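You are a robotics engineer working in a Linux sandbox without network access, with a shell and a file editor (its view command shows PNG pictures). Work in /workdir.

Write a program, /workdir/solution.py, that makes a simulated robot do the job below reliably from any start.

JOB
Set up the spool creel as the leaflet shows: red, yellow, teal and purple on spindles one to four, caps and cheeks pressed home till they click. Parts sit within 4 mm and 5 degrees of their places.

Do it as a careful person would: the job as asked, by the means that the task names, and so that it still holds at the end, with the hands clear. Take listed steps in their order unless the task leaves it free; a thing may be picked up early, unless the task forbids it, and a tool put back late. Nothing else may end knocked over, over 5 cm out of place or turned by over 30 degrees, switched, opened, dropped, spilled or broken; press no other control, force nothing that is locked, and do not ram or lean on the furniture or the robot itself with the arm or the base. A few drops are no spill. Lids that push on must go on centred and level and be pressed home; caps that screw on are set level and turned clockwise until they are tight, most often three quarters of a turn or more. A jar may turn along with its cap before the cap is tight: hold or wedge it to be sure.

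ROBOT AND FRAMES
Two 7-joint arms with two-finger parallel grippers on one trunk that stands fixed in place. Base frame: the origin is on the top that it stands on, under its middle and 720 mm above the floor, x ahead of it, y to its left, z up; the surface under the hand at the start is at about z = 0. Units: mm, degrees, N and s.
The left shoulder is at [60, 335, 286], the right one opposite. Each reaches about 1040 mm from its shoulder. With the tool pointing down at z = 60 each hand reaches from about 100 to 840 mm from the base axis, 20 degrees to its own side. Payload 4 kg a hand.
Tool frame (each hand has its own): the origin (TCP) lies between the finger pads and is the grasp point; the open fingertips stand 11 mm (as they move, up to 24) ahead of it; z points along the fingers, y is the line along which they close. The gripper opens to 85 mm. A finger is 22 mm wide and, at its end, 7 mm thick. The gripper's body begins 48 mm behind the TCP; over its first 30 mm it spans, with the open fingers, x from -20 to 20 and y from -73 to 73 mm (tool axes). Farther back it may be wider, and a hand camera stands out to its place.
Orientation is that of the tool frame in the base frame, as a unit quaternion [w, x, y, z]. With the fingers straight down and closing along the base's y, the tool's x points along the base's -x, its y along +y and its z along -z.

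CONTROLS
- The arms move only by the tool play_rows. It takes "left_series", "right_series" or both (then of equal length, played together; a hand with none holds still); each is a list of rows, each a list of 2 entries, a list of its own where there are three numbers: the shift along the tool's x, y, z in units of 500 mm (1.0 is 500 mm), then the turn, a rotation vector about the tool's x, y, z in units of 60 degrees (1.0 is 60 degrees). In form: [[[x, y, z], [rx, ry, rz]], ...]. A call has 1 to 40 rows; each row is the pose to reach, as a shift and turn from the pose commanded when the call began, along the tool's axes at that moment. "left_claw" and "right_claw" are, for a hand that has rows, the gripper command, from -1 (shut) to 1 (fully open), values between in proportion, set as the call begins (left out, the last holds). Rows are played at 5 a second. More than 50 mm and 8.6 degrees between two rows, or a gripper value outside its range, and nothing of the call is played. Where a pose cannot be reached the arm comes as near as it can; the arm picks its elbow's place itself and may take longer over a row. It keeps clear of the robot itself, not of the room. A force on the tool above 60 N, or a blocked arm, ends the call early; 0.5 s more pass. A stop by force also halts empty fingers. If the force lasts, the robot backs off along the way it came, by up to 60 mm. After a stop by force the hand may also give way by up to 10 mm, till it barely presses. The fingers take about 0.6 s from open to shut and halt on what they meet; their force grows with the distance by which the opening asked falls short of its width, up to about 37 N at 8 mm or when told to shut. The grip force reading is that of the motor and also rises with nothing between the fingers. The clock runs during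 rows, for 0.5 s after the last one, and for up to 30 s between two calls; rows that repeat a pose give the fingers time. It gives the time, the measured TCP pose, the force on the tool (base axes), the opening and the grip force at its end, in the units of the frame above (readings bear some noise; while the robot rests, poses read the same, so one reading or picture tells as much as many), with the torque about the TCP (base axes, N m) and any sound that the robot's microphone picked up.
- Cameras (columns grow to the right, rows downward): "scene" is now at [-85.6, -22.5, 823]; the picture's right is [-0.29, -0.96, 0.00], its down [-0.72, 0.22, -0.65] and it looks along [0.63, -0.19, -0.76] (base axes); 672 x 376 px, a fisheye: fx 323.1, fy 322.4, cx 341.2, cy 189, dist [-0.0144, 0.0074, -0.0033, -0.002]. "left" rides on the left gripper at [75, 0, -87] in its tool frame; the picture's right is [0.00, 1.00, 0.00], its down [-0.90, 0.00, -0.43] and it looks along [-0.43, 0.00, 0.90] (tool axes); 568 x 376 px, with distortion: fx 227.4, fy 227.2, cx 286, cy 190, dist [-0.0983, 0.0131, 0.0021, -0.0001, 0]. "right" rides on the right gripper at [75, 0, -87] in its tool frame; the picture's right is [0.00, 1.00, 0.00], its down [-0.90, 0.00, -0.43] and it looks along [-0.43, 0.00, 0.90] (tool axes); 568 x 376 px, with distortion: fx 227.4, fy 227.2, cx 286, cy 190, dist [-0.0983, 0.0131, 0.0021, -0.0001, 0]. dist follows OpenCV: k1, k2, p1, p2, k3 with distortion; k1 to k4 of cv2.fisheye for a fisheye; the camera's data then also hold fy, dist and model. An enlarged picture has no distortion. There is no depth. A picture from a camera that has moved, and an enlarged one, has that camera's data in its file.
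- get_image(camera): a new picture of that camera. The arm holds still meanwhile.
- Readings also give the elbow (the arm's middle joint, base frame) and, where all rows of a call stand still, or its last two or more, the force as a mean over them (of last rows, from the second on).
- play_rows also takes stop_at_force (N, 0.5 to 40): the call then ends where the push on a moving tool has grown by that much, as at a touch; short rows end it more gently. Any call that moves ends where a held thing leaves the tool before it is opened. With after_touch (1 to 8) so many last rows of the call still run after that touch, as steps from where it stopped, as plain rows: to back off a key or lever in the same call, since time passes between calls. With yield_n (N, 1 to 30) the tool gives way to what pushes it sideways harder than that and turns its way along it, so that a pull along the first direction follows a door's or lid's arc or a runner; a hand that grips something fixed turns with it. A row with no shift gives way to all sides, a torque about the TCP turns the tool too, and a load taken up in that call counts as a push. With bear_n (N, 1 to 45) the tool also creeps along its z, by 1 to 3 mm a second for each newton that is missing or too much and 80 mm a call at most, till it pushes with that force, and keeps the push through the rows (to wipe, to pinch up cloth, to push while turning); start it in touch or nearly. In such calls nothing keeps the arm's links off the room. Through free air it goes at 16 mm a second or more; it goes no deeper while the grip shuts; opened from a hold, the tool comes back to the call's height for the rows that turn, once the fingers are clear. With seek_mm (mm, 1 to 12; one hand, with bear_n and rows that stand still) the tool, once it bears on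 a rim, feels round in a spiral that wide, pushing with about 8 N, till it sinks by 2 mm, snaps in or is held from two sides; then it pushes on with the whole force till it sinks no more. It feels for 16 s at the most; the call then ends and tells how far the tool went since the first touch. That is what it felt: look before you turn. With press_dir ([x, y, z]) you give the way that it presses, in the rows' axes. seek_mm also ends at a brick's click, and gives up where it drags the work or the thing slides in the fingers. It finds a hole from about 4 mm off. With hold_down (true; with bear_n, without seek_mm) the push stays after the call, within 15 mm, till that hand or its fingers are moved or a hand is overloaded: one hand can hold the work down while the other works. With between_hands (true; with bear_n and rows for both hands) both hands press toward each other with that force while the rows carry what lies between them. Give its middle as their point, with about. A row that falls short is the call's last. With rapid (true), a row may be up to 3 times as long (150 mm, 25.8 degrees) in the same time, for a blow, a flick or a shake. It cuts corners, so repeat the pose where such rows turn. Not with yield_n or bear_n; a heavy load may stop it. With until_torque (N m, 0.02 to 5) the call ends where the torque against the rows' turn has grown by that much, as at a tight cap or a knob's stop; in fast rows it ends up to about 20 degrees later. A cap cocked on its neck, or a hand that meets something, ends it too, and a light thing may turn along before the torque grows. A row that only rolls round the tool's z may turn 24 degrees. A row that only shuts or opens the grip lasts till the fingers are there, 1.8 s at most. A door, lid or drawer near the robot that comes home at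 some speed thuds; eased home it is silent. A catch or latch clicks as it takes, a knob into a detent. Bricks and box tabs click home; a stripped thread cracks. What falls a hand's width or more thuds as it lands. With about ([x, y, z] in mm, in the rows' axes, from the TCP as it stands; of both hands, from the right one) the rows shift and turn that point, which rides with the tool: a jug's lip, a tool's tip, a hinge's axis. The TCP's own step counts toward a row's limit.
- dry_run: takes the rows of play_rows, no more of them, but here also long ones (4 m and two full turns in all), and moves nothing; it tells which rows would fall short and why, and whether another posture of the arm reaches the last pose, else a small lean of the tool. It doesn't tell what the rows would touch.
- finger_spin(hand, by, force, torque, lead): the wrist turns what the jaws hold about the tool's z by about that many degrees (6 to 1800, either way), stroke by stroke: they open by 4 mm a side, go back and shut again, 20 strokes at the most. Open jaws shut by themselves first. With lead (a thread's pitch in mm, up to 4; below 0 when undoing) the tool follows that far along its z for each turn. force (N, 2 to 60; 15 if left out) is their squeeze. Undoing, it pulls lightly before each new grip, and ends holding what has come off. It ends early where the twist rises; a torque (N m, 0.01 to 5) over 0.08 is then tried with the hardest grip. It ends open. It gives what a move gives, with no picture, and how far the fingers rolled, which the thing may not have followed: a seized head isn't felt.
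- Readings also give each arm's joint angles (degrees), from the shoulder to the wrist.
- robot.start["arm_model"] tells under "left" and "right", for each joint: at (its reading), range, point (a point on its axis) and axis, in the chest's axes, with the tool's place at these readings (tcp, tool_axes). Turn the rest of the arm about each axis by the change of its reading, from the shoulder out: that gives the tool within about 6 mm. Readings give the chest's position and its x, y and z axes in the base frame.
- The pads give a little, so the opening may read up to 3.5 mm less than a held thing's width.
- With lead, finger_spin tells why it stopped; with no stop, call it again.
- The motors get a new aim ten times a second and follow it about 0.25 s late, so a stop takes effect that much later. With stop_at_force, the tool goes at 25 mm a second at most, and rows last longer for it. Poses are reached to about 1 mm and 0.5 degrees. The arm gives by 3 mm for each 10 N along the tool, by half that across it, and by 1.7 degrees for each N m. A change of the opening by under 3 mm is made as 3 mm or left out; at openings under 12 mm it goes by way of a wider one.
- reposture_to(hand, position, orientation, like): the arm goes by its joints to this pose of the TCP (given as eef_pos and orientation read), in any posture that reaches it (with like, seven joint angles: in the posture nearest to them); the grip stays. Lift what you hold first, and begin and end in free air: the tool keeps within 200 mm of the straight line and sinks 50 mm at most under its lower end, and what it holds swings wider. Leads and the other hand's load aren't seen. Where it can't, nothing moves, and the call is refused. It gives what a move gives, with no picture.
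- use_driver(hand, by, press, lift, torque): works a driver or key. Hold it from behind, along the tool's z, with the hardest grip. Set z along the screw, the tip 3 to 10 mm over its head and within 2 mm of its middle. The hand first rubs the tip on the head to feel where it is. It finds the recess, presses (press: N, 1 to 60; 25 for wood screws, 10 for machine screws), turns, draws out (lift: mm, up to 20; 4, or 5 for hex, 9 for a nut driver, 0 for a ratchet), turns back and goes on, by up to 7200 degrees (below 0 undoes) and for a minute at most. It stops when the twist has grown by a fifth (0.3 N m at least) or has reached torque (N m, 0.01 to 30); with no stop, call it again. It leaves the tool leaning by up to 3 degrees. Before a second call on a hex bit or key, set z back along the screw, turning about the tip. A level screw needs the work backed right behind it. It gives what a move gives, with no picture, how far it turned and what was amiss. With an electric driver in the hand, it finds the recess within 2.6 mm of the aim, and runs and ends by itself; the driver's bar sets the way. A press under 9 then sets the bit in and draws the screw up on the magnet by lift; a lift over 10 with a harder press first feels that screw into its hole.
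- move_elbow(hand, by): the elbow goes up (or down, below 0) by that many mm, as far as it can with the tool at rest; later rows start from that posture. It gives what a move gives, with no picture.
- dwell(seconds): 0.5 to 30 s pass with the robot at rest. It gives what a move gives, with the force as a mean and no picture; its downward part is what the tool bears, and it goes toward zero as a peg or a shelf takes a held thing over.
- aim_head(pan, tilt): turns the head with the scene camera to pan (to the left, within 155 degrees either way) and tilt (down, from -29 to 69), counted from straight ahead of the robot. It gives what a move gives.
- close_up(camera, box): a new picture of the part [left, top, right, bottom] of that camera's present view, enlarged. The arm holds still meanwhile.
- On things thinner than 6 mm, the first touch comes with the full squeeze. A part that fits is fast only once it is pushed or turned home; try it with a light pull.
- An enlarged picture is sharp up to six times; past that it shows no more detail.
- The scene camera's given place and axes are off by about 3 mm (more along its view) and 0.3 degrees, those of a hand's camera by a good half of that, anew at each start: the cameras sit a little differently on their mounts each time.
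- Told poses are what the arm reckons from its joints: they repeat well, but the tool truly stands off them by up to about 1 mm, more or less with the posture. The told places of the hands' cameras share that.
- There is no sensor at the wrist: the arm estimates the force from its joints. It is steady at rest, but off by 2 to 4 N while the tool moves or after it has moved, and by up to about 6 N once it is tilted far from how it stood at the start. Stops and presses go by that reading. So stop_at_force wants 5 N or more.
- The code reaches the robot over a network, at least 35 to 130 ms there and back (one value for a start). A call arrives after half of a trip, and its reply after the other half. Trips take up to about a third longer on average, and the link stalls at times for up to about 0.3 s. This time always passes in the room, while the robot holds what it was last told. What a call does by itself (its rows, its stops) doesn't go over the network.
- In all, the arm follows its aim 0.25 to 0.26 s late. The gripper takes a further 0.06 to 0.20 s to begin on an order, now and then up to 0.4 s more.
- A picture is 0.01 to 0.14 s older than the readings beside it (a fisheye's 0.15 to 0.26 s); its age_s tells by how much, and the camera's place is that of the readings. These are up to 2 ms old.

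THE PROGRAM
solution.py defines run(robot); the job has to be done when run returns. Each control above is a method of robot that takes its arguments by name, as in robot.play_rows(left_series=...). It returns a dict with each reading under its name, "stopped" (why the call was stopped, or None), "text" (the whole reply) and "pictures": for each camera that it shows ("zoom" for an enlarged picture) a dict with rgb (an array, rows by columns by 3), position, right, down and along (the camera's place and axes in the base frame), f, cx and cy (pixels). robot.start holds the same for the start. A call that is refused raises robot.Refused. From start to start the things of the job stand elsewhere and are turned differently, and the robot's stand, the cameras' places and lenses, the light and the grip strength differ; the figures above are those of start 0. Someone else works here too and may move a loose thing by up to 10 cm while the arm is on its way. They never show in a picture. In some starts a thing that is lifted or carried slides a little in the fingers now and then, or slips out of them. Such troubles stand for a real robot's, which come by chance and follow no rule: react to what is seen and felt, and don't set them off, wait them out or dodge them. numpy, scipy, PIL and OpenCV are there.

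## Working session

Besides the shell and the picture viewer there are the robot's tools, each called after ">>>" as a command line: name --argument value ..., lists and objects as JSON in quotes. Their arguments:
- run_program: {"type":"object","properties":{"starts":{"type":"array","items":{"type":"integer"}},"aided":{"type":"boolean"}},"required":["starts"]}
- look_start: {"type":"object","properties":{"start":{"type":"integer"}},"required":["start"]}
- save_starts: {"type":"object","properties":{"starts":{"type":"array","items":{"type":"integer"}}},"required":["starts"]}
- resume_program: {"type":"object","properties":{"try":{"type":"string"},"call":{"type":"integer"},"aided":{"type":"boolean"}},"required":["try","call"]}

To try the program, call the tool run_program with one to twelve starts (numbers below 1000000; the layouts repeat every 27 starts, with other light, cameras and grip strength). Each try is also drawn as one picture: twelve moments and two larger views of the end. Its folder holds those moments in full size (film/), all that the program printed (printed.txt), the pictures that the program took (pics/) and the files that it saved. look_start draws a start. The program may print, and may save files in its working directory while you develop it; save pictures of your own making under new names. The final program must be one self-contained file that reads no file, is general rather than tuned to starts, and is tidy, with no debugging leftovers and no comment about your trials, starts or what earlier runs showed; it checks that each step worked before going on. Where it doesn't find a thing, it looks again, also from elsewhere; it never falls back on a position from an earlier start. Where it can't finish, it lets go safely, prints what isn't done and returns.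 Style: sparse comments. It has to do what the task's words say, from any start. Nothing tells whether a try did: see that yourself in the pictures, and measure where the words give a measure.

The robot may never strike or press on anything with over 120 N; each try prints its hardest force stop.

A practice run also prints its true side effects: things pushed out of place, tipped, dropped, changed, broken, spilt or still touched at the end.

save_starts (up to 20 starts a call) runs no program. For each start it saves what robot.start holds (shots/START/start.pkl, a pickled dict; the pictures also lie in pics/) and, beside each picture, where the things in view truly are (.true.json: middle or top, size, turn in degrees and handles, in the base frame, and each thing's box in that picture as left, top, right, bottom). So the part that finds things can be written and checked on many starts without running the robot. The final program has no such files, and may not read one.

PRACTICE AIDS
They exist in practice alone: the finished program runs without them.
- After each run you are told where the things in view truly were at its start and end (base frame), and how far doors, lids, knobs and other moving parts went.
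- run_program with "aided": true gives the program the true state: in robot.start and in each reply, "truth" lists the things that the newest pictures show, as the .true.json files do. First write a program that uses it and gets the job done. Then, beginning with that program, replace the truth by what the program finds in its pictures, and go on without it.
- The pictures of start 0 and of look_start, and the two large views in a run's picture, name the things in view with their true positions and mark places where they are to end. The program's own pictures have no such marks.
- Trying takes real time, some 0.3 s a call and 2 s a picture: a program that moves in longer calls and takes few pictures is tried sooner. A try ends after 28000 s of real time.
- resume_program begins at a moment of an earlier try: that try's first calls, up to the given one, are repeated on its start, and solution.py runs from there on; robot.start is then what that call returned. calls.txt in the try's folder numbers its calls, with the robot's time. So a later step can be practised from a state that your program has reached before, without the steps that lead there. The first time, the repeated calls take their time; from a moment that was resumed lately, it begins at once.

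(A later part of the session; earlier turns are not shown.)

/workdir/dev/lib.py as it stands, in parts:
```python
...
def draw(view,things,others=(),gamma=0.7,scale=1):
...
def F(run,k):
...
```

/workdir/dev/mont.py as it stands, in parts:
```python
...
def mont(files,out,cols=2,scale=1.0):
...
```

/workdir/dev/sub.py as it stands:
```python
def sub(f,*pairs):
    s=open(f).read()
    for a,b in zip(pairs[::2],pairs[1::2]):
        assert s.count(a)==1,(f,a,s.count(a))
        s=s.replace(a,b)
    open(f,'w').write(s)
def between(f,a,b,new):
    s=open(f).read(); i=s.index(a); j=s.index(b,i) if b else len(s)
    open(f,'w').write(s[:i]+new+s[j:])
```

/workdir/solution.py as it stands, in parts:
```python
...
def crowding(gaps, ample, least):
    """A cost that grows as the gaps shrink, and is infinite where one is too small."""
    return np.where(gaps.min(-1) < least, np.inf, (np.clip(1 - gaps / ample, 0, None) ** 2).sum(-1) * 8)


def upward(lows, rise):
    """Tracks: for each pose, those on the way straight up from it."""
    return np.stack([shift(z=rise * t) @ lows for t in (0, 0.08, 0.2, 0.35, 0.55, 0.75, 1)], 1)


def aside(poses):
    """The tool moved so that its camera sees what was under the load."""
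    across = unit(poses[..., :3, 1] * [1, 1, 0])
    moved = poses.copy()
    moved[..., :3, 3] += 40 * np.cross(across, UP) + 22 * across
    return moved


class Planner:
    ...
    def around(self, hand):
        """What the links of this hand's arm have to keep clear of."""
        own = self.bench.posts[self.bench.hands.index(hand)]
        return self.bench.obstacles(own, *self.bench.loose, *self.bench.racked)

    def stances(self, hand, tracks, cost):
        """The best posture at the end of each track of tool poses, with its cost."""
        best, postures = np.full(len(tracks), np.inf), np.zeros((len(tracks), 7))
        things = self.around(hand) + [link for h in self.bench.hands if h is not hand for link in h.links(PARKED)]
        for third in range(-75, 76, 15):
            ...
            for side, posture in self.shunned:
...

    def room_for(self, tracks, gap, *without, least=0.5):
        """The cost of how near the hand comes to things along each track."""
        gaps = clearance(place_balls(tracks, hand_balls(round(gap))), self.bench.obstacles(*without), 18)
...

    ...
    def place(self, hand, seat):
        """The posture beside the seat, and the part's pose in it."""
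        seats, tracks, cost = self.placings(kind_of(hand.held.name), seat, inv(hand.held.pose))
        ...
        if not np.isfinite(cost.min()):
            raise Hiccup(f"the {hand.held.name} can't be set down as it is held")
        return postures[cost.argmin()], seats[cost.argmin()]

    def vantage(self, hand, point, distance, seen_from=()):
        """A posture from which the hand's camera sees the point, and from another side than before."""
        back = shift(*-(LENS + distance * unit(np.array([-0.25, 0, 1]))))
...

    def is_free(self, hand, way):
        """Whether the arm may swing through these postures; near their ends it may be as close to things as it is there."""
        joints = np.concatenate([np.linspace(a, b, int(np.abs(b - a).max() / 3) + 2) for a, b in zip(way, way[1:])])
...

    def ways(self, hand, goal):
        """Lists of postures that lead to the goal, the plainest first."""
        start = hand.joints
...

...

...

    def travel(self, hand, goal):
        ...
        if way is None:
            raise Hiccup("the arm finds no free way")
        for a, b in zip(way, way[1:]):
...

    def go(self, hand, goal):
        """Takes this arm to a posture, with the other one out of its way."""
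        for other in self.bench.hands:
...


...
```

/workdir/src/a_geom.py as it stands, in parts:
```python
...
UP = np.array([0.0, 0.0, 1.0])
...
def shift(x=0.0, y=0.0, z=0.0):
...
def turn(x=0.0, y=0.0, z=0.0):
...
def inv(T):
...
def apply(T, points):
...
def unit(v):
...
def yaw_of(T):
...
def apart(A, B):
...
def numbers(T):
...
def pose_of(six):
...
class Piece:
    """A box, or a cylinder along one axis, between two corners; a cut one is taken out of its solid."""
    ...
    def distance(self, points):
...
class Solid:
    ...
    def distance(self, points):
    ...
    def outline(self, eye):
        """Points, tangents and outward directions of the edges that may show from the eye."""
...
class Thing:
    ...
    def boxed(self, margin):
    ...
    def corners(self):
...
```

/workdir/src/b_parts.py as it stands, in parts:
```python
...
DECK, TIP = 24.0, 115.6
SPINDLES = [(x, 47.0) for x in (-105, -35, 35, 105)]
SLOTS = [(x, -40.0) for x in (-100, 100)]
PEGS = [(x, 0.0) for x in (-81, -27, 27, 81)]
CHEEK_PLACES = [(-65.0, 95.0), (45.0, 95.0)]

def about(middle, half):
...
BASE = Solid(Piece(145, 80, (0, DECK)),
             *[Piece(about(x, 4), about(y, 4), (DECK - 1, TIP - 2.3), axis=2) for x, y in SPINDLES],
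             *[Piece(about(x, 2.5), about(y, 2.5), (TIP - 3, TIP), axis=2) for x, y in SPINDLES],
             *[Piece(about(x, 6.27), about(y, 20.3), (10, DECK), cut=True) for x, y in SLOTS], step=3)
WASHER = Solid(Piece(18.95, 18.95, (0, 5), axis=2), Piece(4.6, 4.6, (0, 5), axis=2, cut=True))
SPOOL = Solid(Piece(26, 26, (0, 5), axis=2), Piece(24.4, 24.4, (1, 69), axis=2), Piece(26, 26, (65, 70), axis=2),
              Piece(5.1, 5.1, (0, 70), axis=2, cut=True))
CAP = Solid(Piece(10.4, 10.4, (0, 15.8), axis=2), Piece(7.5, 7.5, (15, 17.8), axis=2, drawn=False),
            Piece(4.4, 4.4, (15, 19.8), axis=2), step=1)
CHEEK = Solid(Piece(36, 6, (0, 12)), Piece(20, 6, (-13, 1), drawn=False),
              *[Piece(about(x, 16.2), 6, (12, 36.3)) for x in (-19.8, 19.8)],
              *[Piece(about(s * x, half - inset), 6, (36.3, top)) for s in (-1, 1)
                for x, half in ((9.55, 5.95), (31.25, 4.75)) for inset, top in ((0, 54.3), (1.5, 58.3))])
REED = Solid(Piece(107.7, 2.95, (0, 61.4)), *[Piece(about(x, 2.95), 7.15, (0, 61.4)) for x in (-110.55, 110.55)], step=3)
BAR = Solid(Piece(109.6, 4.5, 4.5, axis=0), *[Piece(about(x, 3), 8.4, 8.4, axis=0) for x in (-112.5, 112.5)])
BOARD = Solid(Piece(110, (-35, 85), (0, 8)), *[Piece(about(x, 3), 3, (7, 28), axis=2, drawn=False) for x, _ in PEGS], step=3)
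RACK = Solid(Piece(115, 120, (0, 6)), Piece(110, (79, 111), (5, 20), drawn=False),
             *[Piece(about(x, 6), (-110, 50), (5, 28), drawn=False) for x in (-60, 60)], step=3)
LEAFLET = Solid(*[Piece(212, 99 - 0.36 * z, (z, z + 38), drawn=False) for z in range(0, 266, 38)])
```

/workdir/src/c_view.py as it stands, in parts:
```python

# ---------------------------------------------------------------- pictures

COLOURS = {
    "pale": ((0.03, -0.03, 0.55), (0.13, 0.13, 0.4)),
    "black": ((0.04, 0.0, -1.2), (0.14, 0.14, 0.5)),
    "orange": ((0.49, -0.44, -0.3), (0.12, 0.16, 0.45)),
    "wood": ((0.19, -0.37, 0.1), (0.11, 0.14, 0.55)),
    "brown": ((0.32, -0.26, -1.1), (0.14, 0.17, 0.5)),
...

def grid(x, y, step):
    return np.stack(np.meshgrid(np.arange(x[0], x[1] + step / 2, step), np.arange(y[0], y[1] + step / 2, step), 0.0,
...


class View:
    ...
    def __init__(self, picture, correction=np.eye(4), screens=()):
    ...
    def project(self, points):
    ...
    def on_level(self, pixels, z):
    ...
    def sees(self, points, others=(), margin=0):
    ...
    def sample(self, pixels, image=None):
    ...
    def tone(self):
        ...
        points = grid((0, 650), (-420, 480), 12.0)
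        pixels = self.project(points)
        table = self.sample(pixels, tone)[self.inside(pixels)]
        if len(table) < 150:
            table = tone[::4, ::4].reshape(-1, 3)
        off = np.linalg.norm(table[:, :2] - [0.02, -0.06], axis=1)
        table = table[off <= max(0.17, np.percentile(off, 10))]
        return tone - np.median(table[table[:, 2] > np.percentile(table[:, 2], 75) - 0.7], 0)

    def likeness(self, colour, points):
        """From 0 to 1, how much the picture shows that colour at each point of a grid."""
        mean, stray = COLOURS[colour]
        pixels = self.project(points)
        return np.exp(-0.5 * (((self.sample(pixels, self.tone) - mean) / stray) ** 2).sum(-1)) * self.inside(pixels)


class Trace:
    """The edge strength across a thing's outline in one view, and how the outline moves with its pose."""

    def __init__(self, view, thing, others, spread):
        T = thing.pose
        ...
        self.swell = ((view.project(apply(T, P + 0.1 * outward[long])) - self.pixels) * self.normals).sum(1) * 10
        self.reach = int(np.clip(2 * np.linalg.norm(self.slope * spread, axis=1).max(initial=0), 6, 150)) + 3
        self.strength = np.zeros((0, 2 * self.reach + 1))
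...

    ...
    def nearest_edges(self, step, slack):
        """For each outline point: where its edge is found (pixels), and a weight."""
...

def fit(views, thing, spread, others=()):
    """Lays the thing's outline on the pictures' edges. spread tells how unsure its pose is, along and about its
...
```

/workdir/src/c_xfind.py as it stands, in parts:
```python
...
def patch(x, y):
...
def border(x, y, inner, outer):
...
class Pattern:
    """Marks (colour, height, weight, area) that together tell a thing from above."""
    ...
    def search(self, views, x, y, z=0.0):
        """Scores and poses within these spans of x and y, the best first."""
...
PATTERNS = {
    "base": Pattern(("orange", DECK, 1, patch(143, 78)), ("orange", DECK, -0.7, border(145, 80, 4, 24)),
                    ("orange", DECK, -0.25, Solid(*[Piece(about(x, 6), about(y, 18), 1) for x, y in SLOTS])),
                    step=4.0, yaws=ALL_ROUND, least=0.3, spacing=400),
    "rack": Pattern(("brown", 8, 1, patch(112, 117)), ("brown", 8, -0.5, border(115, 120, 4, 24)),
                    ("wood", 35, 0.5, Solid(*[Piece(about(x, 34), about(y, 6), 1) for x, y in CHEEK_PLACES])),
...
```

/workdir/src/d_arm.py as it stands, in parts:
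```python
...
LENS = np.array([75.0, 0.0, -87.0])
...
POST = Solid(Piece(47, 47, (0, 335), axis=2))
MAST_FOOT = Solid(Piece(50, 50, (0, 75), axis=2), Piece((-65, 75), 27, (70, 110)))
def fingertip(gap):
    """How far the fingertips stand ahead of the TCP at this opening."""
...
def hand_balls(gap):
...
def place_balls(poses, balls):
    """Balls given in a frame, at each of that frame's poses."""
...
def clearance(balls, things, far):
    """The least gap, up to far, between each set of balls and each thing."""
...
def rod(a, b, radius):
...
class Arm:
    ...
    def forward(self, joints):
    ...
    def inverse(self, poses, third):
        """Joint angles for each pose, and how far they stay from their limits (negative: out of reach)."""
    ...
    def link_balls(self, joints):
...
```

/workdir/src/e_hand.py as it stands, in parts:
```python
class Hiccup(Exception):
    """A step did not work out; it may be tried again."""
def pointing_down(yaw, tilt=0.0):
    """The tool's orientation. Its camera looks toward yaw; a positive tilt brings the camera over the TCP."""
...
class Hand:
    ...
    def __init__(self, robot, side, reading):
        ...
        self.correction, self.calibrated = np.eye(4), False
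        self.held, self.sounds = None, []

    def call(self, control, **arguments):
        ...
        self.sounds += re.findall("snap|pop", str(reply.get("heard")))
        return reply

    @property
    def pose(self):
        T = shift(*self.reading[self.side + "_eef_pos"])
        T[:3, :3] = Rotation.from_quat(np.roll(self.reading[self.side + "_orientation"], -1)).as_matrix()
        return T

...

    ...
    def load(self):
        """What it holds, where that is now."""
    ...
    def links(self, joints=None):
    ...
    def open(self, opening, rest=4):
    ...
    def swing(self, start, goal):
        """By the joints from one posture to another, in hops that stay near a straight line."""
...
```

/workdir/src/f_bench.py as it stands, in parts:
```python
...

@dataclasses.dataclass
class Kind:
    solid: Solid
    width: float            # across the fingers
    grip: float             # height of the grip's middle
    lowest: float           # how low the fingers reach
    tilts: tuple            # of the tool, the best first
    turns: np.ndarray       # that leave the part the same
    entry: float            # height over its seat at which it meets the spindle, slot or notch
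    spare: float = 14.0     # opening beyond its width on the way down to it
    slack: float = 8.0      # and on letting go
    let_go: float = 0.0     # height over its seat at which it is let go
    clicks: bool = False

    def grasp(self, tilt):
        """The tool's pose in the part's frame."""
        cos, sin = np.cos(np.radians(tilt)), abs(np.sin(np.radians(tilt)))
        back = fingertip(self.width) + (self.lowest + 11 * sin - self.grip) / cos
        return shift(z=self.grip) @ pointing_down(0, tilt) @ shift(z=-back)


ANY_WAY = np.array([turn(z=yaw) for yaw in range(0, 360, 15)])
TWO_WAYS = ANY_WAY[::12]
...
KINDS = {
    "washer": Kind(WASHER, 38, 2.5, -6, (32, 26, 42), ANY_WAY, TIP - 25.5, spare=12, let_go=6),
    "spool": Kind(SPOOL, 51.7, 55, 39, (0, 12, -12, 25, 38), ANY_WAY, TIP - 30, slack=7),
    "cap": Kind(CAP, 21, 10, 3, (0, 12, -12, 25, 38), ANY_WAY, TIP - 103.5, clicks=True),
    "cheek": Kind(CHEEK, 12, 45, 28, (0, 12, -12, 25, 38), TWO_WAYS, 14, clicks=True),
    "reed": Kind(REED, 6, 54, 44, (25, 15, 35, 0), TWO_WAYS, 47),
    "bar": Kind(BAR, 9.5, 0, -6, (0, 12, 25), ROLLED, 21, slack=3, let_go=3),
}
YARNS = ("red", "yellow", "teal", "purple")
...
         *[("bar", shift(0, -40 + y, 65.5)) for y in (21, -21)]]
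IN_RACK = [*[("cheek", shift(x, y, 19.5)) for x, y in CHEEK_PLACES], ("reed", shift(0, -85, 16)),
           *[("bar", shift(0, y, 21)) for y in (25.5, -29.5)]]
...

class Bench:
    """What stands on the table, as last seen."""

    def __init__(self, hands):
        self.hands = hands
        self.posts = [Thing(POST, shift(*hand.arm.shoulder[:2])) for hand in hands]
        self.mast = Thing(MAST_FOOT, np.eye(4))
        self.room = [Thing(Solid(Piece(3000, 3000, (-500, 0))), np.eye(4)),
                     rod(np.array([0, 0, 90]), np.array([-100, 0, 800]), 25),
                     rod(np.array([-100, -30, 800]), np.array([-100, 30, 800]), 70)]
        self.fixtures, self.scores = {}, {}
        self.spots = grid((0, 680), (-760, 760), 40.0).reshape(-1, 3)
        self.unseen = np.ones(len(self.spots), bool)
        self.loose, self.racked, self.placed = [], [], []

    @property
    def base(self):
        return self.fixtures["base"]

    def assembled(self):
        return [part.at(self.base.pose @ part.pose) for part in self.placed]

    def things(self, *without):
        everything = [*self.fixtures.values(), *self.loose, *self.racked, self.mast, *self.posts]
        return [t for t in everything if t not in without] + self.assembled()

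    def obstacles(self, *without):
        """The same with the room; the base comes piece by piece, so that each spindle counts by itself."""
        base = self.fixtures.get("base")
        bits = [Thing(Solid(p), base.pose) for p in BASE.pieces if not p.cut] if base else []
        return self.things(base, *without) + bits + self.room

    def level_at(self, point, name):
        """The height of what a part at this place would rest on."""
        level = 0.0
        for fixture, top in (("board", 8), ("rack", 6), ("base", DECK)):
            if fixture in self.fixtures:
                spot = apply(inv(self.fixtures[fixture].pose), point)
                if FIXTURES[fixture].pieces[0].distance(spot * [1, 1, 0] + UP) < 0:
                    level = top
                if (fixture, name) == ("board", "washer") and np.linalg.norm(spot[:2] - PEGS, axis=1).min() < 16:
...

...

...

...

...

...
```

```bash
cd /workdir; PYTHONPATH=dev python3 - <<'E'
from sub import *
sub('src/b_parts.py',"BAR = Solid(Piece(109.6, 4.5, 4.5, axis=0), *[Piece(about(x, 3), 8.4, 8.4, axis=0) for x in (-112.5, 112.5)])",
"BAR = Solid(Piece(109, 4.6, 4.6, axis=0), Piece(115.6, 5, 5, axis=0, drawn=False) if False else Piece(115.6, 4.4, 4.4, axis=0, drawn=False),\n            *[Piece(about(x, 3), 8.3, 8.3, axis=0) for x in (-111, 111)])".replace("Piece(115.6, 5, 5, axis=0, drawn=False) if False else ",""))
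between('src/c_view.py','def fit(views','\n\n\n# ------' if False else None,'''def fit(views, things, spread, others=()):
    """Lays the outline of a thing, or of several that move with the first, on the pictures' edges. spread tells how
    unsure its pose is, along and about its own axes. Returns the fitted pose and the share of the outline found."""
    things = things if isinstance(things, list) else [things]
    start, spread = things[0].pose, np.maximum(spread, 1e-3)
    random = np.random.default_rng(0)
    total, share = np.zeros(6), 0.0
    for width in (1.0, 0.3, 0.05):
        frame = start @ pose_of(total)
        here = [thing.at(frame @ inv(start) @ thing.pose) for thing in things]
        traces = [Trace(view, thing, frame, [*here, *others], spread * width) for view in views for thing in here]
        traces = [t for t in traces if len(t.pixels) > 5]
        if not traces:
            return start, 0.0
        step, worth = np.zeros(6), min(1, 100 / sum(len(t.pixels) for t in traces))
        if width > 0.1:
            steps, size = np.zeros((1, 6)), spread * width
            for _ in range(5):
                slack = 0.35 * np.linalg.norm(size[:3]) / np.sqrt(3)
                tries = steps[random.integers(len(steps), size=2000)] + random.normal(size=(2000, 6)) * size
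                tries = np.vstack([steps, tries])
                score = sum(t.score(tries, slack) for t in traces)
                score *= np.exp(-0.01 * (((tries + total) / spread) ** 2).sum(1))
                steps, size = tries[np.argsort(-score)[:30]], size * 0.5
            step = steps[0]
        for slack in (0.6, 0.6, 0.4, 0.4, 0.3, 0.3):
            A, b, found = np.diag(np.r_[spread, 0.2] ** -2), np.r_[-total / spread ** 2, 0], []
            for t in traces:
                offset, weight = t.nearest_edges(step, slack)
                found.append(weight)
                weight, slope = weight * worth / (0.6 ** 2 + (0.3 * t.scale) ** 2), np.c_[t.slope, t.swell]
                A, b = A + slope.T @ (slope * weight[:, None]), b + slope.T @ (offset * weight)
            step, share = np.linalg.solve(A, b)[:6], np.mean(np.concatenate(found) > 0.15)
        total = numbers(pose_of(total) @ pose_of(step))
    return start @ pose_of(total), share
''')
between('src/c_view.py','    def __init__(self, view, thing, others, spread):','        self.reach = int(','''    def __init__(self, view, thing, frame, screens, spread):
        P, tangents, outward = thing.solid.outline(apply(inv(thing.pose), view.eye))
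        P, tangents, outward = apply(thing.pose, P), tangents @ thing.pose[:3, :3].T, outward @ thing.pose[:3, :3].T
        scale = view.f / np.linalg.norm(P - view.eye, axis=1)
        along = view.project(P + 0.1 * tangents) - view.project(P)
        seen = view.sees(P + 0.35 * outward, screens, 3) & (np.linalg.norm(along, axis=1) > 0.02 * scale)
        P, along, self.scale = P[seen], unit(along[seen]), scale[seen]
        self.pixels, self.normals = view.project(P), along[:, ::-1] * [1, -1]

        def drift(moved):
            return ((view.project(moved) - self.pixels) * self.normals).sum(1) * 10

        self.slope = np.stack([drift(apply(frame @ pose_of(nudge) @ inv(frame), P)) for nudge in np.eye(6) * 0.1], 1)
        self.swell = drift(P + 0.1 * outward[seen])
''')
E
cd dev; python3 - <<'E'
from lib import *
B={'014_start1':shift(247,-164)@turn(z=98)}
ims=[]
for r,ks in (('014_start1',(124,125,126,130,131,132)),('014_start2',(124,125,126,130,131,132)),('014_start4',(124,125,126,130,131,132))):
  L=open(f'/workdir/runs/{r}/log.txt').read()
  for k in ks:
    vs,t,sp,o=F(r,k)
    line=[l for l in L.split('\n') if f' fit {k} ' in l][0]
    at=np.array(line.split('at [')[1].split(']')[0].split(),float); err=np.array(line.split('err [')[1].split(']')[0].split(),float)
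    true=at-err
    if 'fetch' in line: t.pose[2,3]=20.5; t.pose=shift(*t.pose[:3,3])@turn(z=yaw_of(t.pose)); sp=(3,1.5,.7,0,.2,1)
    else: t.pose[2,3]=true[2]-.5; sp=(2,.4,1,0,.7,.3)
    pose,sh=fit(vs,t,sp,o); cam=np.sign((inv(pose)@np.r_[vs[0].eye,1])[0])
    print(r,k,line.split()[4],'%.2f'%sh,'old',err@pose[:3,:3]*[cam,1,1],'new',(pose[:3,3]-true)@pose[:3,:3]*[cam,1,1],'pitch %.2f'%np.degrees(pose[2,0]))
E
```

```text
014_start1 124 fetch 0.91 old [-1.    0.98 -3.8 ] new [-0.78  0.8  -1.68] pitch -0.09
014_start1 125 fetch 0.94 old [-1.79  1.27 -3.89] new [-1.11  0.93 -0.58] pitch 0.03
014_start1 126 check_load 0.97 old [-2.28 -1.39 -2.51] new [-1.4  -1.35 -0.26] pitch -0.36
014_start1 130 fetch 0.93 old [-2.87  0.69 -1.69] new [-1.21  0.68 -1.78] pitch -0.06
014_start1 131 fetch 0.96 old [-2.55  0.65 -1.67] new [-1.49  0.65 -0.47] pitch 0.01
014_start1 132 check_load 0.96 old [-2.65 -0.26 -2.34] new [-1.19 -0.43 -0.6 ] pitch -0.05
014_start2 124 fetch 0.92 old [-1.93 -1.73 -0.7 ] new [-0.48 -1.7  -0.57] pitch -0.00
014_start2 125 fetch 0.70 old [-2.59 -1.58 -0.73] new [-0.94 -1.3  -0.62] pitch 0.03
014_start2 126 check_load 0.94 old [-0.65  0.01 -2.33] new [-0.15  0.09 -0.54] pitch -0.18
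014_start2 130 fetch 0.93 old [-2.06 -1.86 -0.69] new [-0.24 -1.8  -0.54] pitch -0.01
014_start2 131 fetch 0.93 old [-2.22 -1.97 -0.72] new [-0.56 -1.89 -0.58] pitch 0.02
014_start2 132 check_load 0.90 old [-4.3   0.88 -1.36] new [-2.21  0.81 -0.47] pitch -0.38
014_start4 124 fetch 0.95 old [-1.87  0.44  0.37] new [ 0.32  0.43 -0.49] pitch 0.01
014_start4 125 check_load 0.91 old [-1.81  0.72 -1.48] new [-1.18  0.62 -0.57] pitch 0.23
014_start4 126 find_again 0.96 old [ 0.26 -0.99 -0.11] new [ 0.36 -1.   -0.32] pitch -0.10
014_start4 130 fetch 0.97 old [-2.59 -0.38  1.02] new [ 0.26 -0.39 -0.5 ] pitch -0.00
014_start4 131 check_load 0.90 old [-2.65  0.07  1.31] new [-1.51  0.01 -0.27] pitch 0.01
014_start4 132 find_again 0.90 old [ 0.18 -0.93 -0.28] new [ 0.09 -0.93 -0.35] pitch 0.25
```

```bash
cd /workdir/dev; python3 - <<'E'
from lib import *
ims=[]
for r,k in (('014_start1',132),('014_start2',132),('014_start4',131),('014_start1',131)):
    vs,t,sp,o=F(r,k)
    if k==131 and r[-1]=='1': t.pose[2,3]=20.5; sp=(3,1.5,.7,0,.2,1)
    else: sp=(2,.4,1,0,.7,.3)
    t.pose=fit(vs,t,sp,o)[0]; cam=np.sign((inv(t.pose)@np.r_[vs[0].eye,1])[0])
    u=vs[0].project(apply(t.pose,[110*cam,0,0])); s=7
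    im=draw(vs[0],[t],o,scale=s); x,y=int(u[0]*s),max(int(u[1]*s),200)
    ims.append(im[y-200:y+250,x-195:x+195])
mont(ims,'/tmp/m.png',4,1)
E
```

```text
(no output)
```

View /tmp/m.png

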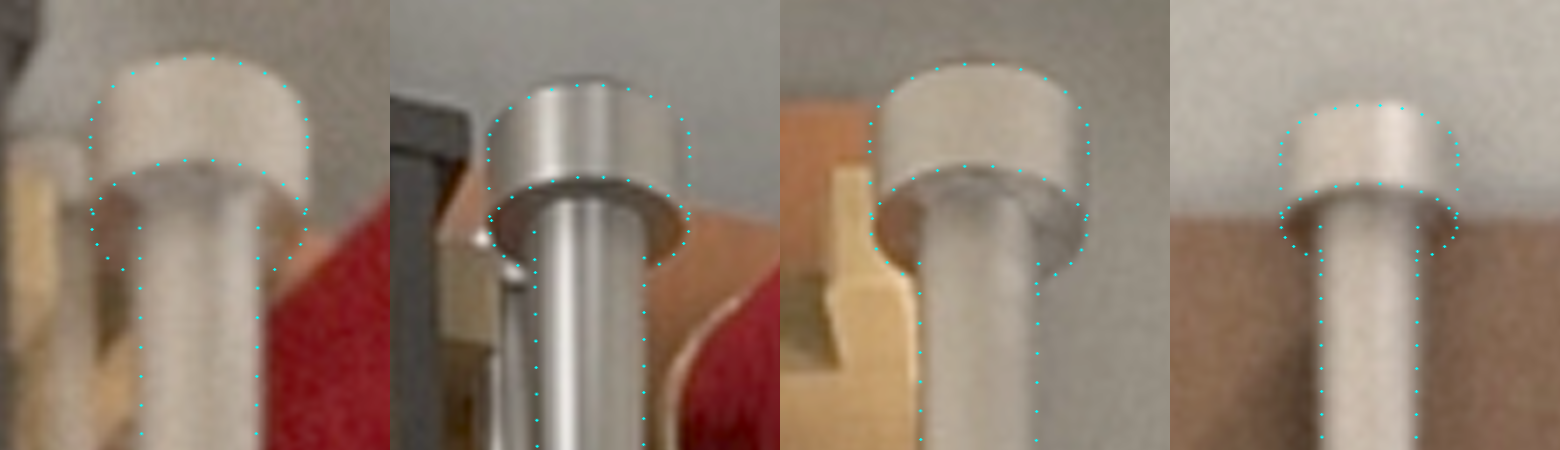

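```bash
cd /workdir; cp -r src /tmp/src_014; PYTHONPATH=dev python3 - <<'E'
from sub import *
sub('src/b_parts.py','Piece(109, 4.6, 4.6, axis=0)','Piece(108.5, 4.6, 4.6, axis=0)','(-111, 111)','(-110.5, 110.5)',
'Piece(107.7, 2.95, (0, 61.4)), *[Piece(about(x, 2.95), 7.15, (0, 61.4)) for x in (-110.55, 110.55)]','Piece(107.7, 3, (0, 61.6)), *[Piece(about(x, 3), 7.2, (0, 61.6)) for x in (-110.5, 110.5)]',
'''BOARD = Solid(Piece(110, (-35, 85), (0, 8)), *[Piece(about(x, 3), 3, (7, 28), axis=2, drawn=False) for x, _ in PEGS], step=3)''',
'''BOARD = Solid(Piece(110, (-35, 85), (0, 8)),
              *[Piece(about(x, r), r, (7, top), axis=2, drawn=False) for x, _ in PEGS for r, top in ((3, 28), (8, 16))], step=3)''')
sub('src/c_view.py','    total, share = np.zeros(6), 0.0\n','    total, share = np.zeros(6), 0.0\n')
open('src/c_view.py','a').write('''

def best_fit(views, thing, spread, others=()):
    """The same, with a wider second try if much of the outline is missed."""
    pose, share = fit(views, thing, spread, others)
    if share < 0.8:
        wider = fit(views, thing.at(fit(views, thing, np.multiply(spread, 4), others)[0]), spread, others)
        if wider[1] > share + 0.08:
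            return wider
    return pose, share
''')
open('src/c_xfind.py','a').write('''PATTERNS.update({
    "flat cheek": Pattern(("wood", 12, 1, patch(34, (2, 34))), ("wood", 12, 0.5, patch(18, (-12, -2))),
                          ("wood", 12, 0.5, Solid(*[Piece(about(x, 3.5), (38, 56), 1) for x in (-31, -9.5, 9.5, 31)])),
                          ("wood", 12, -1, border(36, (-14, 58), 4, 14)), yaws=range(0, 360, 6), least=0.6, spacing=30),
    "flat reed": Pattern(("black", 10, 1, border(107, 24, 0, 6)), ("black", 10, -0.7, border(113, 31, 3, 9)),
                         yaws=range(0, 180, 2), least=0.2, spacing=15),
    "flat bar": Pattern(("pale", 8, 1, patch(112, 3.5)), ("contrast", 8, 1, patch(112, 5.5)),
                        *[(colour, 8, -1, border(112, 5, 4, 10)) for colour in ("pale", "contrast")],
                        yaws=range(180), least=0.25, spacing=12),
    **{f"flat {yarn} spool": Pattern((yarn, 40, 1, patch(28, 17)), (yarn, 30, -1, border(35, 26, 2, 12)),
                                     ("wood", 40, 0.5, Solid(*[Piece(about(x, 2.5), 17, 1) for x in (-32.5, 32.5)])),
                                     yaws=range(0, 180, 6), least=0.3, spacing=30) for yarn in YARNS},
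})
''')
sub('src/c_view.py','''def grid(x, y, step):''','''def grid(x, y, step):''',
'''        mean, stray = COLOURS[colour]
        pixels = self.project(points)
''','''        pixels = self.project(points)
        if colour == "contrast":
            slope = np.linalg.norm(np.gradient(self.sample(pixels, self.tone), axis=(0, 1)), axis=(0, -1))
            return slope / (slope + 0.08) * self.inside(pixels)
        mean, stray = COLOURS[colour]
''')
sub('src/b_parts.py','CHEEK_PLACES = ','YARNS = ("red", "yellow", "teal", "purple")\nCHEEK_PLACES = ')
sub('src/e_hand.py','''        return reply

    @property
    def pose''','''        if self.held and "left the tool" in str(reply.get("stopped")):
            raise Hiccup(f"the {self.held.name} slipped out of the fingers")
        return reply

    @property
    def pose''','self.held, self.sounds = None, []','self.held, self.grasp, self.sounds = None, None, []',
'''    @property
    def force(self):
        return np.array(self.reading[self.side + "_ft_force"], float)

''','')
between('src/f_bench.py','@dataclasses.dataclass','class Bench:','''@dataclasses.dataclass
class Grasp:
    pose: np.ndarray        # of the tool in the part's frame
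    width: float
    cost: float
    let_go: float           # height over the seat at which the fingers open


def grasps(width, height, depth, tilts, cost=0.0, let_go=0.0, yaw=0):
    """Grasps whose fingertips reach depth beyond the point at that height on the part's axis; the best tilt first."""
    return [Grasp(shift(z=height) @ pointing_down(yaw, tilt) @ shift(z=depth - fingertip(width)), width,
                  cost + 0.7 * rank, let_go) for rank, tilt in enumerate(tilts)]


@dataclasses.dataclass
class Kind:
    solid: Solid
    grasps: list
    turns: np.ndarray       # that leave the part the same
    free: tuple             # 0 for the turn that can't be seen
    entry: float            # height over its seat at which it meets the spindle, slot or notch
    flat: np.ndarray        # how it lies when it has fallen over
    slack: float = 7.0      # how much the fingers open to let go
    clicks: bool = False

    @property
    def long(self):
        return self.solid.radius > 100


ANY_WAY = np.array([turn(z=yaw) for yaw in range(0, 360, 15)])
TWO_WAYS = ANY_WAY[::12]
EITHER_END = np.concatenate([ANY_WAY, shift(z=70) @ turn(x=180) @ ANY_WAY])
ROLLED = np.concatenate([TWO_WAYS @ turn(x=roll) for roll in (0, -8, 8, -14, 14, -20, 20, -28, 28)])
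ROUND, ANGULAR = (1, 1, 1, 1, 1, 0), (1, 1, 1, 1, 1, 1)
SLANTS = (45, -45, 55, -35, 35, -55, 90)
KINDS = {
    "washer": Kind(WASHER, grasps(38, 2.5, 3, (32, 26, 40), let_go=6) + grasps(38, 0, 0.5, (0,), 12, let_go=25),
                   ANY_WAY, ROUND, TIP - 25.5, np.eye(4)),
    "spool": Kind(SPOOL, grasps(51.5, 55, 15, (0, 12, -12, 25, 38)) + grasps(49, 40, 12, SLANTS, 8),
                  EITHER_END, ROUND, TIP - 30, shift(-35, 0, 25.8) @ turn(y=90)),
    "cap": Kind(CAP, grasps(21, 10, 6, (0, 12, -12)) + grasps(21, 8, 2.5, SLANTS, 8),
                ANY_WAY, ROUND, TIP - 103.5, shift(-10, 0, 10.4) @ turn(y=90), clicks=True),
    "cheek": Kind(CHEEK, grasps(12, 45, 15, (0, 12, -12, 25, 38)) + grasps(72, 32, -1.5, (45, -45), 12, yaw=90),
                  TWO_WAYS, ANGULAR, 14, shift(z=6) @ turn(x=-90), clicks=True),
    "reed": Kind(REED, grasps(6, 54, 8, (20, 28, 12, 0)), TWO_WAYS, ANGULAR, 46, shift(0, -31, 7.2) @ turn(x=-90)),
    "bar": Kind(BAR, grasps(9.5, 0, 6, (12, 0, 22), let_go=3), ROLLED, (1, 1, 1, 0, 1, 1), 22, shift(z=8.3), slack=3),
}
SPARE = 13.0
STEPS = [*[("washer", shift(x, y, 25.5)) for x, y in SPINDLES],
         *[(yarn + " spool", shift(x, y, 30)) for yarn, (x, y) in zip(YARNS, SPINDLES)],
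         *[("cap", shift(x, y, 103.5)) for x, y in SPINDLES],
         *[("cheek", shift(x, y, 24.5) @ turn(z=90)) for x, y in SLOTS],
         ("reed", shift(0, -40, 36.5)),
         *[("bar", shift(0, y, 65.5)) for y in (-19, -61)]]
IN_RACK = [*[("cheek", shift(x, y, 19.5)) for x, y in CHEEK_PLACES], ("reed", shift(0, -85, 16)),
           *[("bar", shift(0, y, 21)) for y in (25.5, -29.5)]]
FIXTURES = {"leaflet": LEAFLET, "base": BASE, "rack": RACK, "board": BOARD}
TABLE = (-60, 740), (-800, 800)


def kind_of(name):
    return KINDS[name.split()[-1]]


def new_part(name, pose):
    return Thing(kind_of(name).solid, pose, name)


def on_table(pose):
    return shift(*pose[:2, 3]) @ turn(z=yaw_of(pose))


''')
between('src/f_bench.py','class Bench:',None,'''class Bench:
    """What stands on the table, as last seen. Loose parts stand upright by themselves; the others that are still to
    be fitted are in the rack or have fallen. Placed parts are kept in the base's frame."""

    def __init__(self, hands):
        self.hands = hands
        self.posts = [Thing(POST, shift(*hand.arm.shoulder[:2])) for hand in hands]
        self.mast = Thing(MAST_FOOT, np.eye(4))
        self.room = [Thing(Solid(Piece(3000, 3000, (-500, 0))), np.eye(4)),
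                     rod(np.array([0, 0, 90]), np.array([-100, 0, 800]), 25),
                     rod(np.array([-100, -30, 800]), np.array([-100, 30, 800]), 70)]
        self.fixtures, self.scores = {}, {}
        self.spots = grid((0, 680), (-760, 760), 40.0).reshape(-1, 3)
        self.unseen = np.ones(len(self.spots), bool)
        self.loose, self.racked, self.fallen, self.placed = [], [], [], []

    @property
    def base(self):
        return self.fixtures["base"]

    @property
    def parts(self):
        return self.fallen + self.racked + self.loose

    def forget(self, part):
        for parts in (self.loose, self.racked, self.fallen):
            parts[:] = [p for p in parts if p is not part]

    def assembled(self):
        return [part.at(self.base.pose @ part.pose) for part in self.placed]

    def things(self, *without):
        everything = [*self.fixtures.values(), *self.parts, self.mast, *self.posts]
        return [t for t in everything if t not in without] + self.assembled()

    def obstacles(self, *without):
        """The same with the room; the base comes piece by piece, so that each spindle counts by itself."""
        base = self.fixtures.get("base")
        bits = [Thing(Solid(p), base.pose) for p in BASE.pieces if not p.cut] if base else []
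        return self.things(base, *without) + bits + self.room

    def room_around(self, part, things):
        return clearance(place_balls(part.pose[None], part.solid.balls), things, 100).min(initial=100)

    def level_at(self, point, name):
        """The height of what a part at this place would rest on."""
        level = 0.0
        for fixture, top in (("board", 8), ("rack", 6), ("base", DECK)):
            if fixture in self.fixtures:
                spot = apply(inv(self.fixtures[fixture].pose), point)
                if FIXTURES[fixture].pieces[0].distance(spot * [1, 1, 0] + UP) < 0:
                    level = top
                if (fixture, name) == ("board", "washer") and np.linalg.norm(spot[:2] - PEGS, axis=1).min() < 16:
                    level = 16
        return level

    def find_fixtures(self, views):
        for name, solid in FIXTURES.items():
            if self.scores.get(name, 0) < 1.8 * PATTERNS[name].least:
                area = ((350, 740), (-500, 500)) if name == "leaflet" else TABLE
                for score, pose in PATTERNS[name].search(views, *area)[:1]:
                    if score > self.scores.get(name, 0):
                        self.fixtures[name], self.scores[name] = Thing(solid, pose, name), score
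                        if name == "rack":
                            self.racked = [new_part(part, pose @ place) for part, place in IN_RACK]

    def find_walls(self, views):
        x, y = self.fixtures["leaflet"].middle[:2]
        far = PATTERNS["far wall"].search(views, (x + 90, x + 230), (y + 480, y + 480))[0][1][0, 3]
        side = PATTERNS["side wall"].search(views, (500, 500), (-900, -400))[0][1][1, 3]
        self.spots = self.spots[(self.spots[:, 0] < far - 40) & (self.spots[:, 1] > side + 40)]
        self.unseen = np.ones(len(self.spots), bool)
        self.room += [Thing(Solid(Piece((far - 10, 3000), 3000, 3000)), np.eye(4)),
                      Thing(Solid(Piece(3000, (-3000, side + 3), 3000)), np.eye(4))]

    def yarn_of(self, views, pose):
        """The colour of the spool at this pose, if its side shows."""
        angles = np.radians(np.arange(0, 360, 10))
        side = apply(pose, [(25 * np.cos(a), 25 * np.sin(a), z) for a in angles for z in range(12, 62, 8)])
        shares = np.zeros(len(YARNS))
        for view in views:
            seen = side[view.sees(side, [Thing(SPOOL, pose)])]
            if len(seen) > 5:
                shares = np.maximum(shares, [view.likeness(yarn, seen[None]).mean() for yarn in YARNS])
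        return YARNS[shares.argmax()] if shares.max() > 0.2 else None

    def sightings(self, views, name, pattern, x, y):
        """Scores and poses of a pattern, each on the level that a part would rest on there."""
        for score, pose in PATTERNS[pattern].search(views, x, y, 16 if name == "washer" else 0):
            level = self.level_at(pose[:3, 3], name)
            middle = apply(pose, [0, 0, PATTERNS[pattern].marks[0][1]])
            middle = views[0].on_level(views[0].project(middle), middle[2] - pose[2, 3] + level)
            yield score, shift(*middle[:2], level) @ turn(z=yaw_of(pose))

    def take_stock(self, views, x=TABLE[0], y=TABLE[1]):
        """Brings the list of loose parts up to date with what these views show of that area."""
        screens = self.things(*self.parts) + [part.boxed(10) for part in self.racked + self.fallen]
        screens += [link for hand in self.hands for link in hand.links()[:2]]
        taken = [thing.boxed(3) for thing in self.things(*self.parts, self.fixtures.get("board"))]

        def shows(part, screens, margin):
            top = apply(part.pose, [[a, b, 1.2] for a, b in ((0.6, 0), (-0.6, 0), (0, 0.6), (0, -0.6))] * part.solid.high)
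            return np.any([view.sees(top, screens, margin) for view in views], 0).mean()

        found = []
        for name in ("spool", "washer", "cap"):
            for score, pose in self.sightings(views, name, name, x, y):
                part = new_part(name, pose)
                if name == "spool":
                    yarn = self.yarn_of(views, pose)
                    known = [p.name for p in self.loose if p.solid is SPOOL and apart(p.pose, pose) < 15]
                    part.name = f"{yarn} spool" if yarn else known[0] if known and score > 0.5 else None
                if part.name and all(t.distance(part.middle) > 0 for t in taken) and shows(part, screens + found, 0) > 0.6:
                    part.pose, share = fit(views, part, (6, 6, 0.3, 0, 0, 0), screens + found)
                    if share > 0.62:
                        found.append(part)
                        self.scores[part] = score * share
        for old in self.loose:
            inside = x[0] + 15 < old.middle[0] < x[1] - 15 and y[0] + 15 < old.middle[1] < y[1] - 15
            again = any(p.solid is old.solid and apart(p.pose, old.pose) < 22 for p in found)
            if not again and not (inside and shows(old, screens + found, 20) == 1):
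                found.append(old)
        self.loose = found
        within = np.all((self.spots[:, :2] > (x[0], y[0])) & (self.spots[:, :2] < (x[1], y[1])), axis=1)
        self.unseen &= ~(within & np.any([view.sees(self.spots + 10 * UP, screens + found, 10) for view in views], 0))

    def guesses(self, view, name, x, y):
        """The ways that a stray part of that name might stand or lie in this area of a picture."""
        kind, short = kind_of(name), name.split()[-1]
        if short in PATTERNS:
            rests = [np.eye(4), *(ANY_WAY[::2] @ kind.flat if short == "cap" else [])]
            for _, pose in list(self.sightings([view], short, short, x, y))[:8]:
                if short != "spool" or name.startswith(self.yarn_of([view], pose) or ""):
                    yield from (pose @ rest for rest in rests)
        if "flat " + name in PATTERNS:
            for _, pose in list(self.sightings([view], name, "flat " + name, x, y))[:8]:
                yield from (shift(z=z) @ pose @ kind.flat for z in ((0, 12, 24) if pose[2, 3] == 6 else (0,)))
        yield from (self.fixtures["rack"].pose @ place for part, place in IN_RACK if part == name)
        yield from (self.base.pose @ seat for part, seat in STEPS if part == name)
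''')
E
cat > src/g_plan.py <<'E'


# ---------------------------------------------------------------- choosing postures and ways

PARKED = np.array([0, -25, 0, 50, 0, 55, 90.0])
CARRY = 138.0


def crowding(gaps, ample, least):
    """A cost that grows as the gaps shrink, and is infinite where one is too small."""
    return np.where(gaps.min(-1) < least, np.inf, (np.clip(1 - gaps / ample, 0, None) ** 2).sum(-1) * 8)


def lift_of(part):
    """How far a part has to rise to pass over everything."""
    return max(CARRY - part.corners()[:, 2].min(), 12)


def upward(lows, rise):
    """Tracks: for each pose, those on the way straight up from it."""
    return np.stack([shift(z=rise * t) @ lows for t in (0, 0.08, 0.2, 0.35, 0.55, 0.75, 1)], 1)


def aside(poses, ahead):
    """The tool moved so that its camera sees what was under the load."""
    across = unit(poses[..., :3, 1] * [1, 1, 0])
    moved = poses.copy()
    moved[..., :3, 3] += ahead * np.cross(across, UP) + 22 * across
    return moved


def from_above(tools):
    return (tools[:, 2, 2] < -0.5) & (np.abs(tools[:, 2, 1]) < 0.5)


class Planner:
    def __init__(self, bench):
        self.bench = bench
        self.tried, self.shunned = [], []

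    def around(self, hand):
        """What the links of this hand's arm have to keep clear of."""
        return self.bench.obstacles(self.bench.posts[self.bench.hands.index(hand)], *self.bench.parts)

    def stances(self, hand, tracks, cost):
        """The best posture at the end of each track of tool poses, with its cost."""
        best, postures = np.full(len(tracks), np.inf), np.zeros((len(tracks), 7))
        things = self.around(hand) + [link for h in self.bench.hands if h is not hand for link in h.links(PARKED)]
        for third in range(-75, 76, 15):
            joints, room = hand.arm.inverse(tracks.reshape(-1, 4, 4), third)
            joints, room = joints.reshape(len(tracks), -1, 7), room.reshape(len(tracks), -1).min(1)
            here = cost + crowding(room[:, None], 40, 5) + (third / 45) ** 2 + (np.ptp(joints, axis=1).max(1) / 40) ** 2
            for side, posture in self.shunned:
                here += 4 * (side == hand.side) * np.exp(-(np.abs(joints[:, -1] - posture).max(1) / 25) ** 2)
            live = np.flatnonzero(here < best)
            if len(live):
                balls = hand.arm.link_balls(joints[live][:, [0, -1]].reshape(-1, 7)).reshape(len(live), -1, 4)
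                here = here[live] + crowding(clearance(balls, things, 70), 70, 12)
                better = live[here < best[live]]
                best[better], postures[better] = here[here < best[live]], joints[better, -1]
        return best, postures

    def room_for(self, tracks, gap, *without, least=0.5):
        """The cost of how near the hand comes to things along each track."""
        gaps = clearance(place_balls(tracks, hand_balls(round(min(gap, 85)))), self.bench.obstacles(*without), 18)
        return crowding(gaps, 18, least) + crowding(gaps, 3, least) / 2 + (tracks[:, 0, 2, 1] / 0.3) ** 2

    def placings(self, part, grasp, tool, *without):
        """The ways to set a part down at its pose, with the tool so in its frame: its poses, the tracks and their costs."""
        kind = kind_of(part.name)
        seats = (part.pose @ kind.turns)[from_above(part.pose @ kind.turns @ tool)]
        if not len(seats):
            return seats, seats, np.array([np.inf])
        tracks = upward(shift(z=grasp.let_go) @ seats @ tool, lift_of(part) - grasp.let_go)
        tracks = np.concatenate([tracks, aside(tracks[:, -1:], -15 if kind.long else 40)], 1)
        return seats, tracks, self.room_for(tracks, grasp.width + kind.slack, *without, least=-1.5)

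    def pick(self, part, seat):
        """The cost, hand, posture over the part, turn of the part and grasp that suit both the part and its seat."""
        kind, best = kind_of(part.name), (np.inf,)
        for grasp in kind.grasps:
            turns = kind.turns[from_above(part.pose @ kind.turns @ grasp.pose)]
            if not len(turns) or grasp.cost > best[0]:
                continue
            ups = upward(part.pose @ turns @ grasp.pose, lift_of(part))
            up_cost = self.room_for(ups, grasp.width + SPARE, part)
            _, downs, down_cost = self.placings(part.at(seat), grasp, grasp.pose, part)
            for hand in self.bench.hands if np.isfinite(up_cost.min() + down_cost.min()) else ():
                (a, starts), (b, ends) = self.stances(hand, ups, up_cost), self.stances(hand, downs, down_cost)
                total = (a + np.abs(starts - hand.joints).max(1) / 200)[:, None] + b + grasp.cost
                total += np.abs(starts[:, None] - ends).max(2) / 120
                if total.min() < best[0]:
                    i = total.min(1).argmin()
                    best = total.min(), hand, starts[i], turns[i], grasp
        return best

    def place(self, hand, seat):
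        """The posture beside the seat, and the part's pose in it."""
        seats, tracks, cost = self.placings(hand.held.at(seat), hand.grasp, inv(hand.held.pose))
        if np.isfinite(cost.min()):
            cost, postures = self.stances(hand, tracks, cost)
            cost += np.abs(postures - hand.joints).max(1) / 120
        if not np.isfinite(cost.min()):
            raise Awkward(f"the {hand.held.name} can't be set down as it is held")
        return postures[cost.argmin()], seats[cost.argmin()]

    def resting_places(self, part):
        """Poses in which the part could lie or stand in the clear, the most open first."""
        bench, kind = self.bench, kind_of(part.name)
        if not kind.long or part.solid is BAR:
            yield from (bench.fixtures["rack"].pose @ place for name, place in IN_RACK if name == part.name
                        and all(apart(p.pose, bench.fixtures["rack"].pose @ place) > 30 for p in bench.parts if p is not part))
        spots = bench.spots[(bench.spots[:, 0] > 140) & (bench.spots[:, 0] < 540) & (np.abs(bench.spots[:, 1]) < 460)]
        things = bench.things(part) + bench.room[1:]
        room = np.min([thing.distance(spots + 10 * UP) for thing in things], 0) - part.solid.radius
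        rests = [*[np.eye(4)] * (kind.free is ROUND), *ANY_WAY[::3] @ kind.flat]
        for i in np.argsort(-np.minimum(room, 90) + np.linalg.norm(spots - part.middle, axis=1) / 20)[:12:4]:
            if room[i] > 5:
                yield from (shift(*spots[i]) @ rest for rest in rests)

    def vantage(self, hand, point, distance, seen_from=()):
        """A posture from which the hand's camera sees the point, and from another side than before."""
        back = shift(*-(LENS + distance * unit(np.array([-0.25, 0, 1]))))
        poses = np.concatenate([shift(*point) @ ANY_WAY @ pointing_down(0, tilt) @ back for tilt in (-15, 0, 15, 35)])
        cost = crowding(clearance(place_balls(poses, hand.balls()), self.bench.obstacles(), 60), 60, 25)
        cost += 6 * (1 + poses[:, 2, 2])
        for T in seen_from:
            cost += 5 * np.maximum(0, poses[:, :3, 1] @ T[:3, 1]) ** 2
        cost, postures = self.stances(hand, poses[:, None], cost)
        cost += np.abs(postures - hand.joints).max(1) / 120
        return cost.min(), postures[cost.argmin()]

    def pressing(self, hand, part):
        """The posture over a part, and the pose in which the shut fingertips rest on it."""
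        top = part.pose @ shift(z=part.solid.high[2]) @ kind_of(part.name).turns
        tools = np.concatenate([top @ pointing_down(0, tilt) @ shift(-11 * np.sign(tilt), 0, -fingertip(0))
                                for tilt in (0, 15, -15)])
        tracks = upward(tools, CARRY - top[0, 2, 3])
        cost = self.room_for(tracks, 0, least=-1.5) + 600 * (1 + tools[:, 2, 2])
        cost, postures = self.stances(hand, tracks, cost)
        cost += np.abs(postures - hand.joints).max(1) / 60
        if not np.isfinite(cost.min()):
            raise Hiccup(f"the fingers can't get at the {part.name} to press it")
        return postures[cost.argmin()], tools[cost.argmin()]

    def is_free(self, hand, way):
        """Whether the arm may swing through these postures; near their ends it may be as close to things as it is there."""
        joints = np.concatenate([np.linspace(a, b, int(np.abs(b - a).max() / 3) + 2) for a, b in zip(way, way[1:])])
        poses = hand.arm.forward(joints)[0]
        other = [link for h in self.bench.hands if h is not hand for link in h.links()]
        low = Thing(Solid(Piece(3000, 3000, (-500, 75))), np.eye(4))
        gone = np.r_[0, np.cumsum(np.abs(np.diff(joints, axis=0)).max(1))][:, None]
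        for balls, things in ((place_balls(poses, hand.balls()), self.bench.obstacles() + other + [low]),
                              (hand.arm.link_balls(joints), self.around(hand) + other)):
            gaps = clearance(balls, things, 25)
            need = np.minimum(np.minimum(gaps[0] + 0.3 * gone, gaps[-1] + 0.3 * (gone[-1] - gone)) - 3, 18)
            if np.any(gaps < need):
                return False
        return True

    def ways(self, hand, goal):
        """Lists of postures that lead to the goal, the plainest first."""
        start = hand.joints
        yield [start, goal]

        def lifted(joints, by):
            higher, room = hand.arm.inverse(shift(z=by) @ hand.arm.forward(joints[None])[0], joints[2])
            return higher[0] if room[0] > 2 else joints

        for by in (40, 100, 200, 300):
            yield [start, lifted((start + goal) / 2, by), goal]
            yield [start, lifted(start, by), lifted(goal, by), goal]
        random = np.random.default_rng(0)
        for k in range(150):
            a, b = lifted(start, random.uniform(0, 300)), lifted(goal, random.uniform(0, 300))
            middle = lifted(a + (b - a) * random.uniform(size=7), 100) + random.normal(size=7) * (5 + k / 8)
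            yield [start, a, np.clip(middle, *(hand.arm.limits + [5, -5]).T), b, goal]

    def travel(self, hand, goal):
        if np.abs(hand.joints - goal).max() < 1:
            return
        way = next((way for way in self.ways(hand, goal) if self.is_free(hand, way)), None)
        if way is None:
            raise Hiccup("the arm finds no free way")
        for a, b in zip(way, way[1:]):
            if np.abs(b - a).max() > 0.5:
                hand.swing(a, b)

    def go(self, hand, goal):
        """Takes this arm to a posture, with the other one out of its way."""
        self.tried = [(hand.side, goal)]
        for other in self.bench.hands:
            if other is not hand and np.abs(other.joints - PARKED).max() > 8:
                self.travel(other, PARKED)
        self.travel(hand, goal)
E
```

```text
(no output)
```

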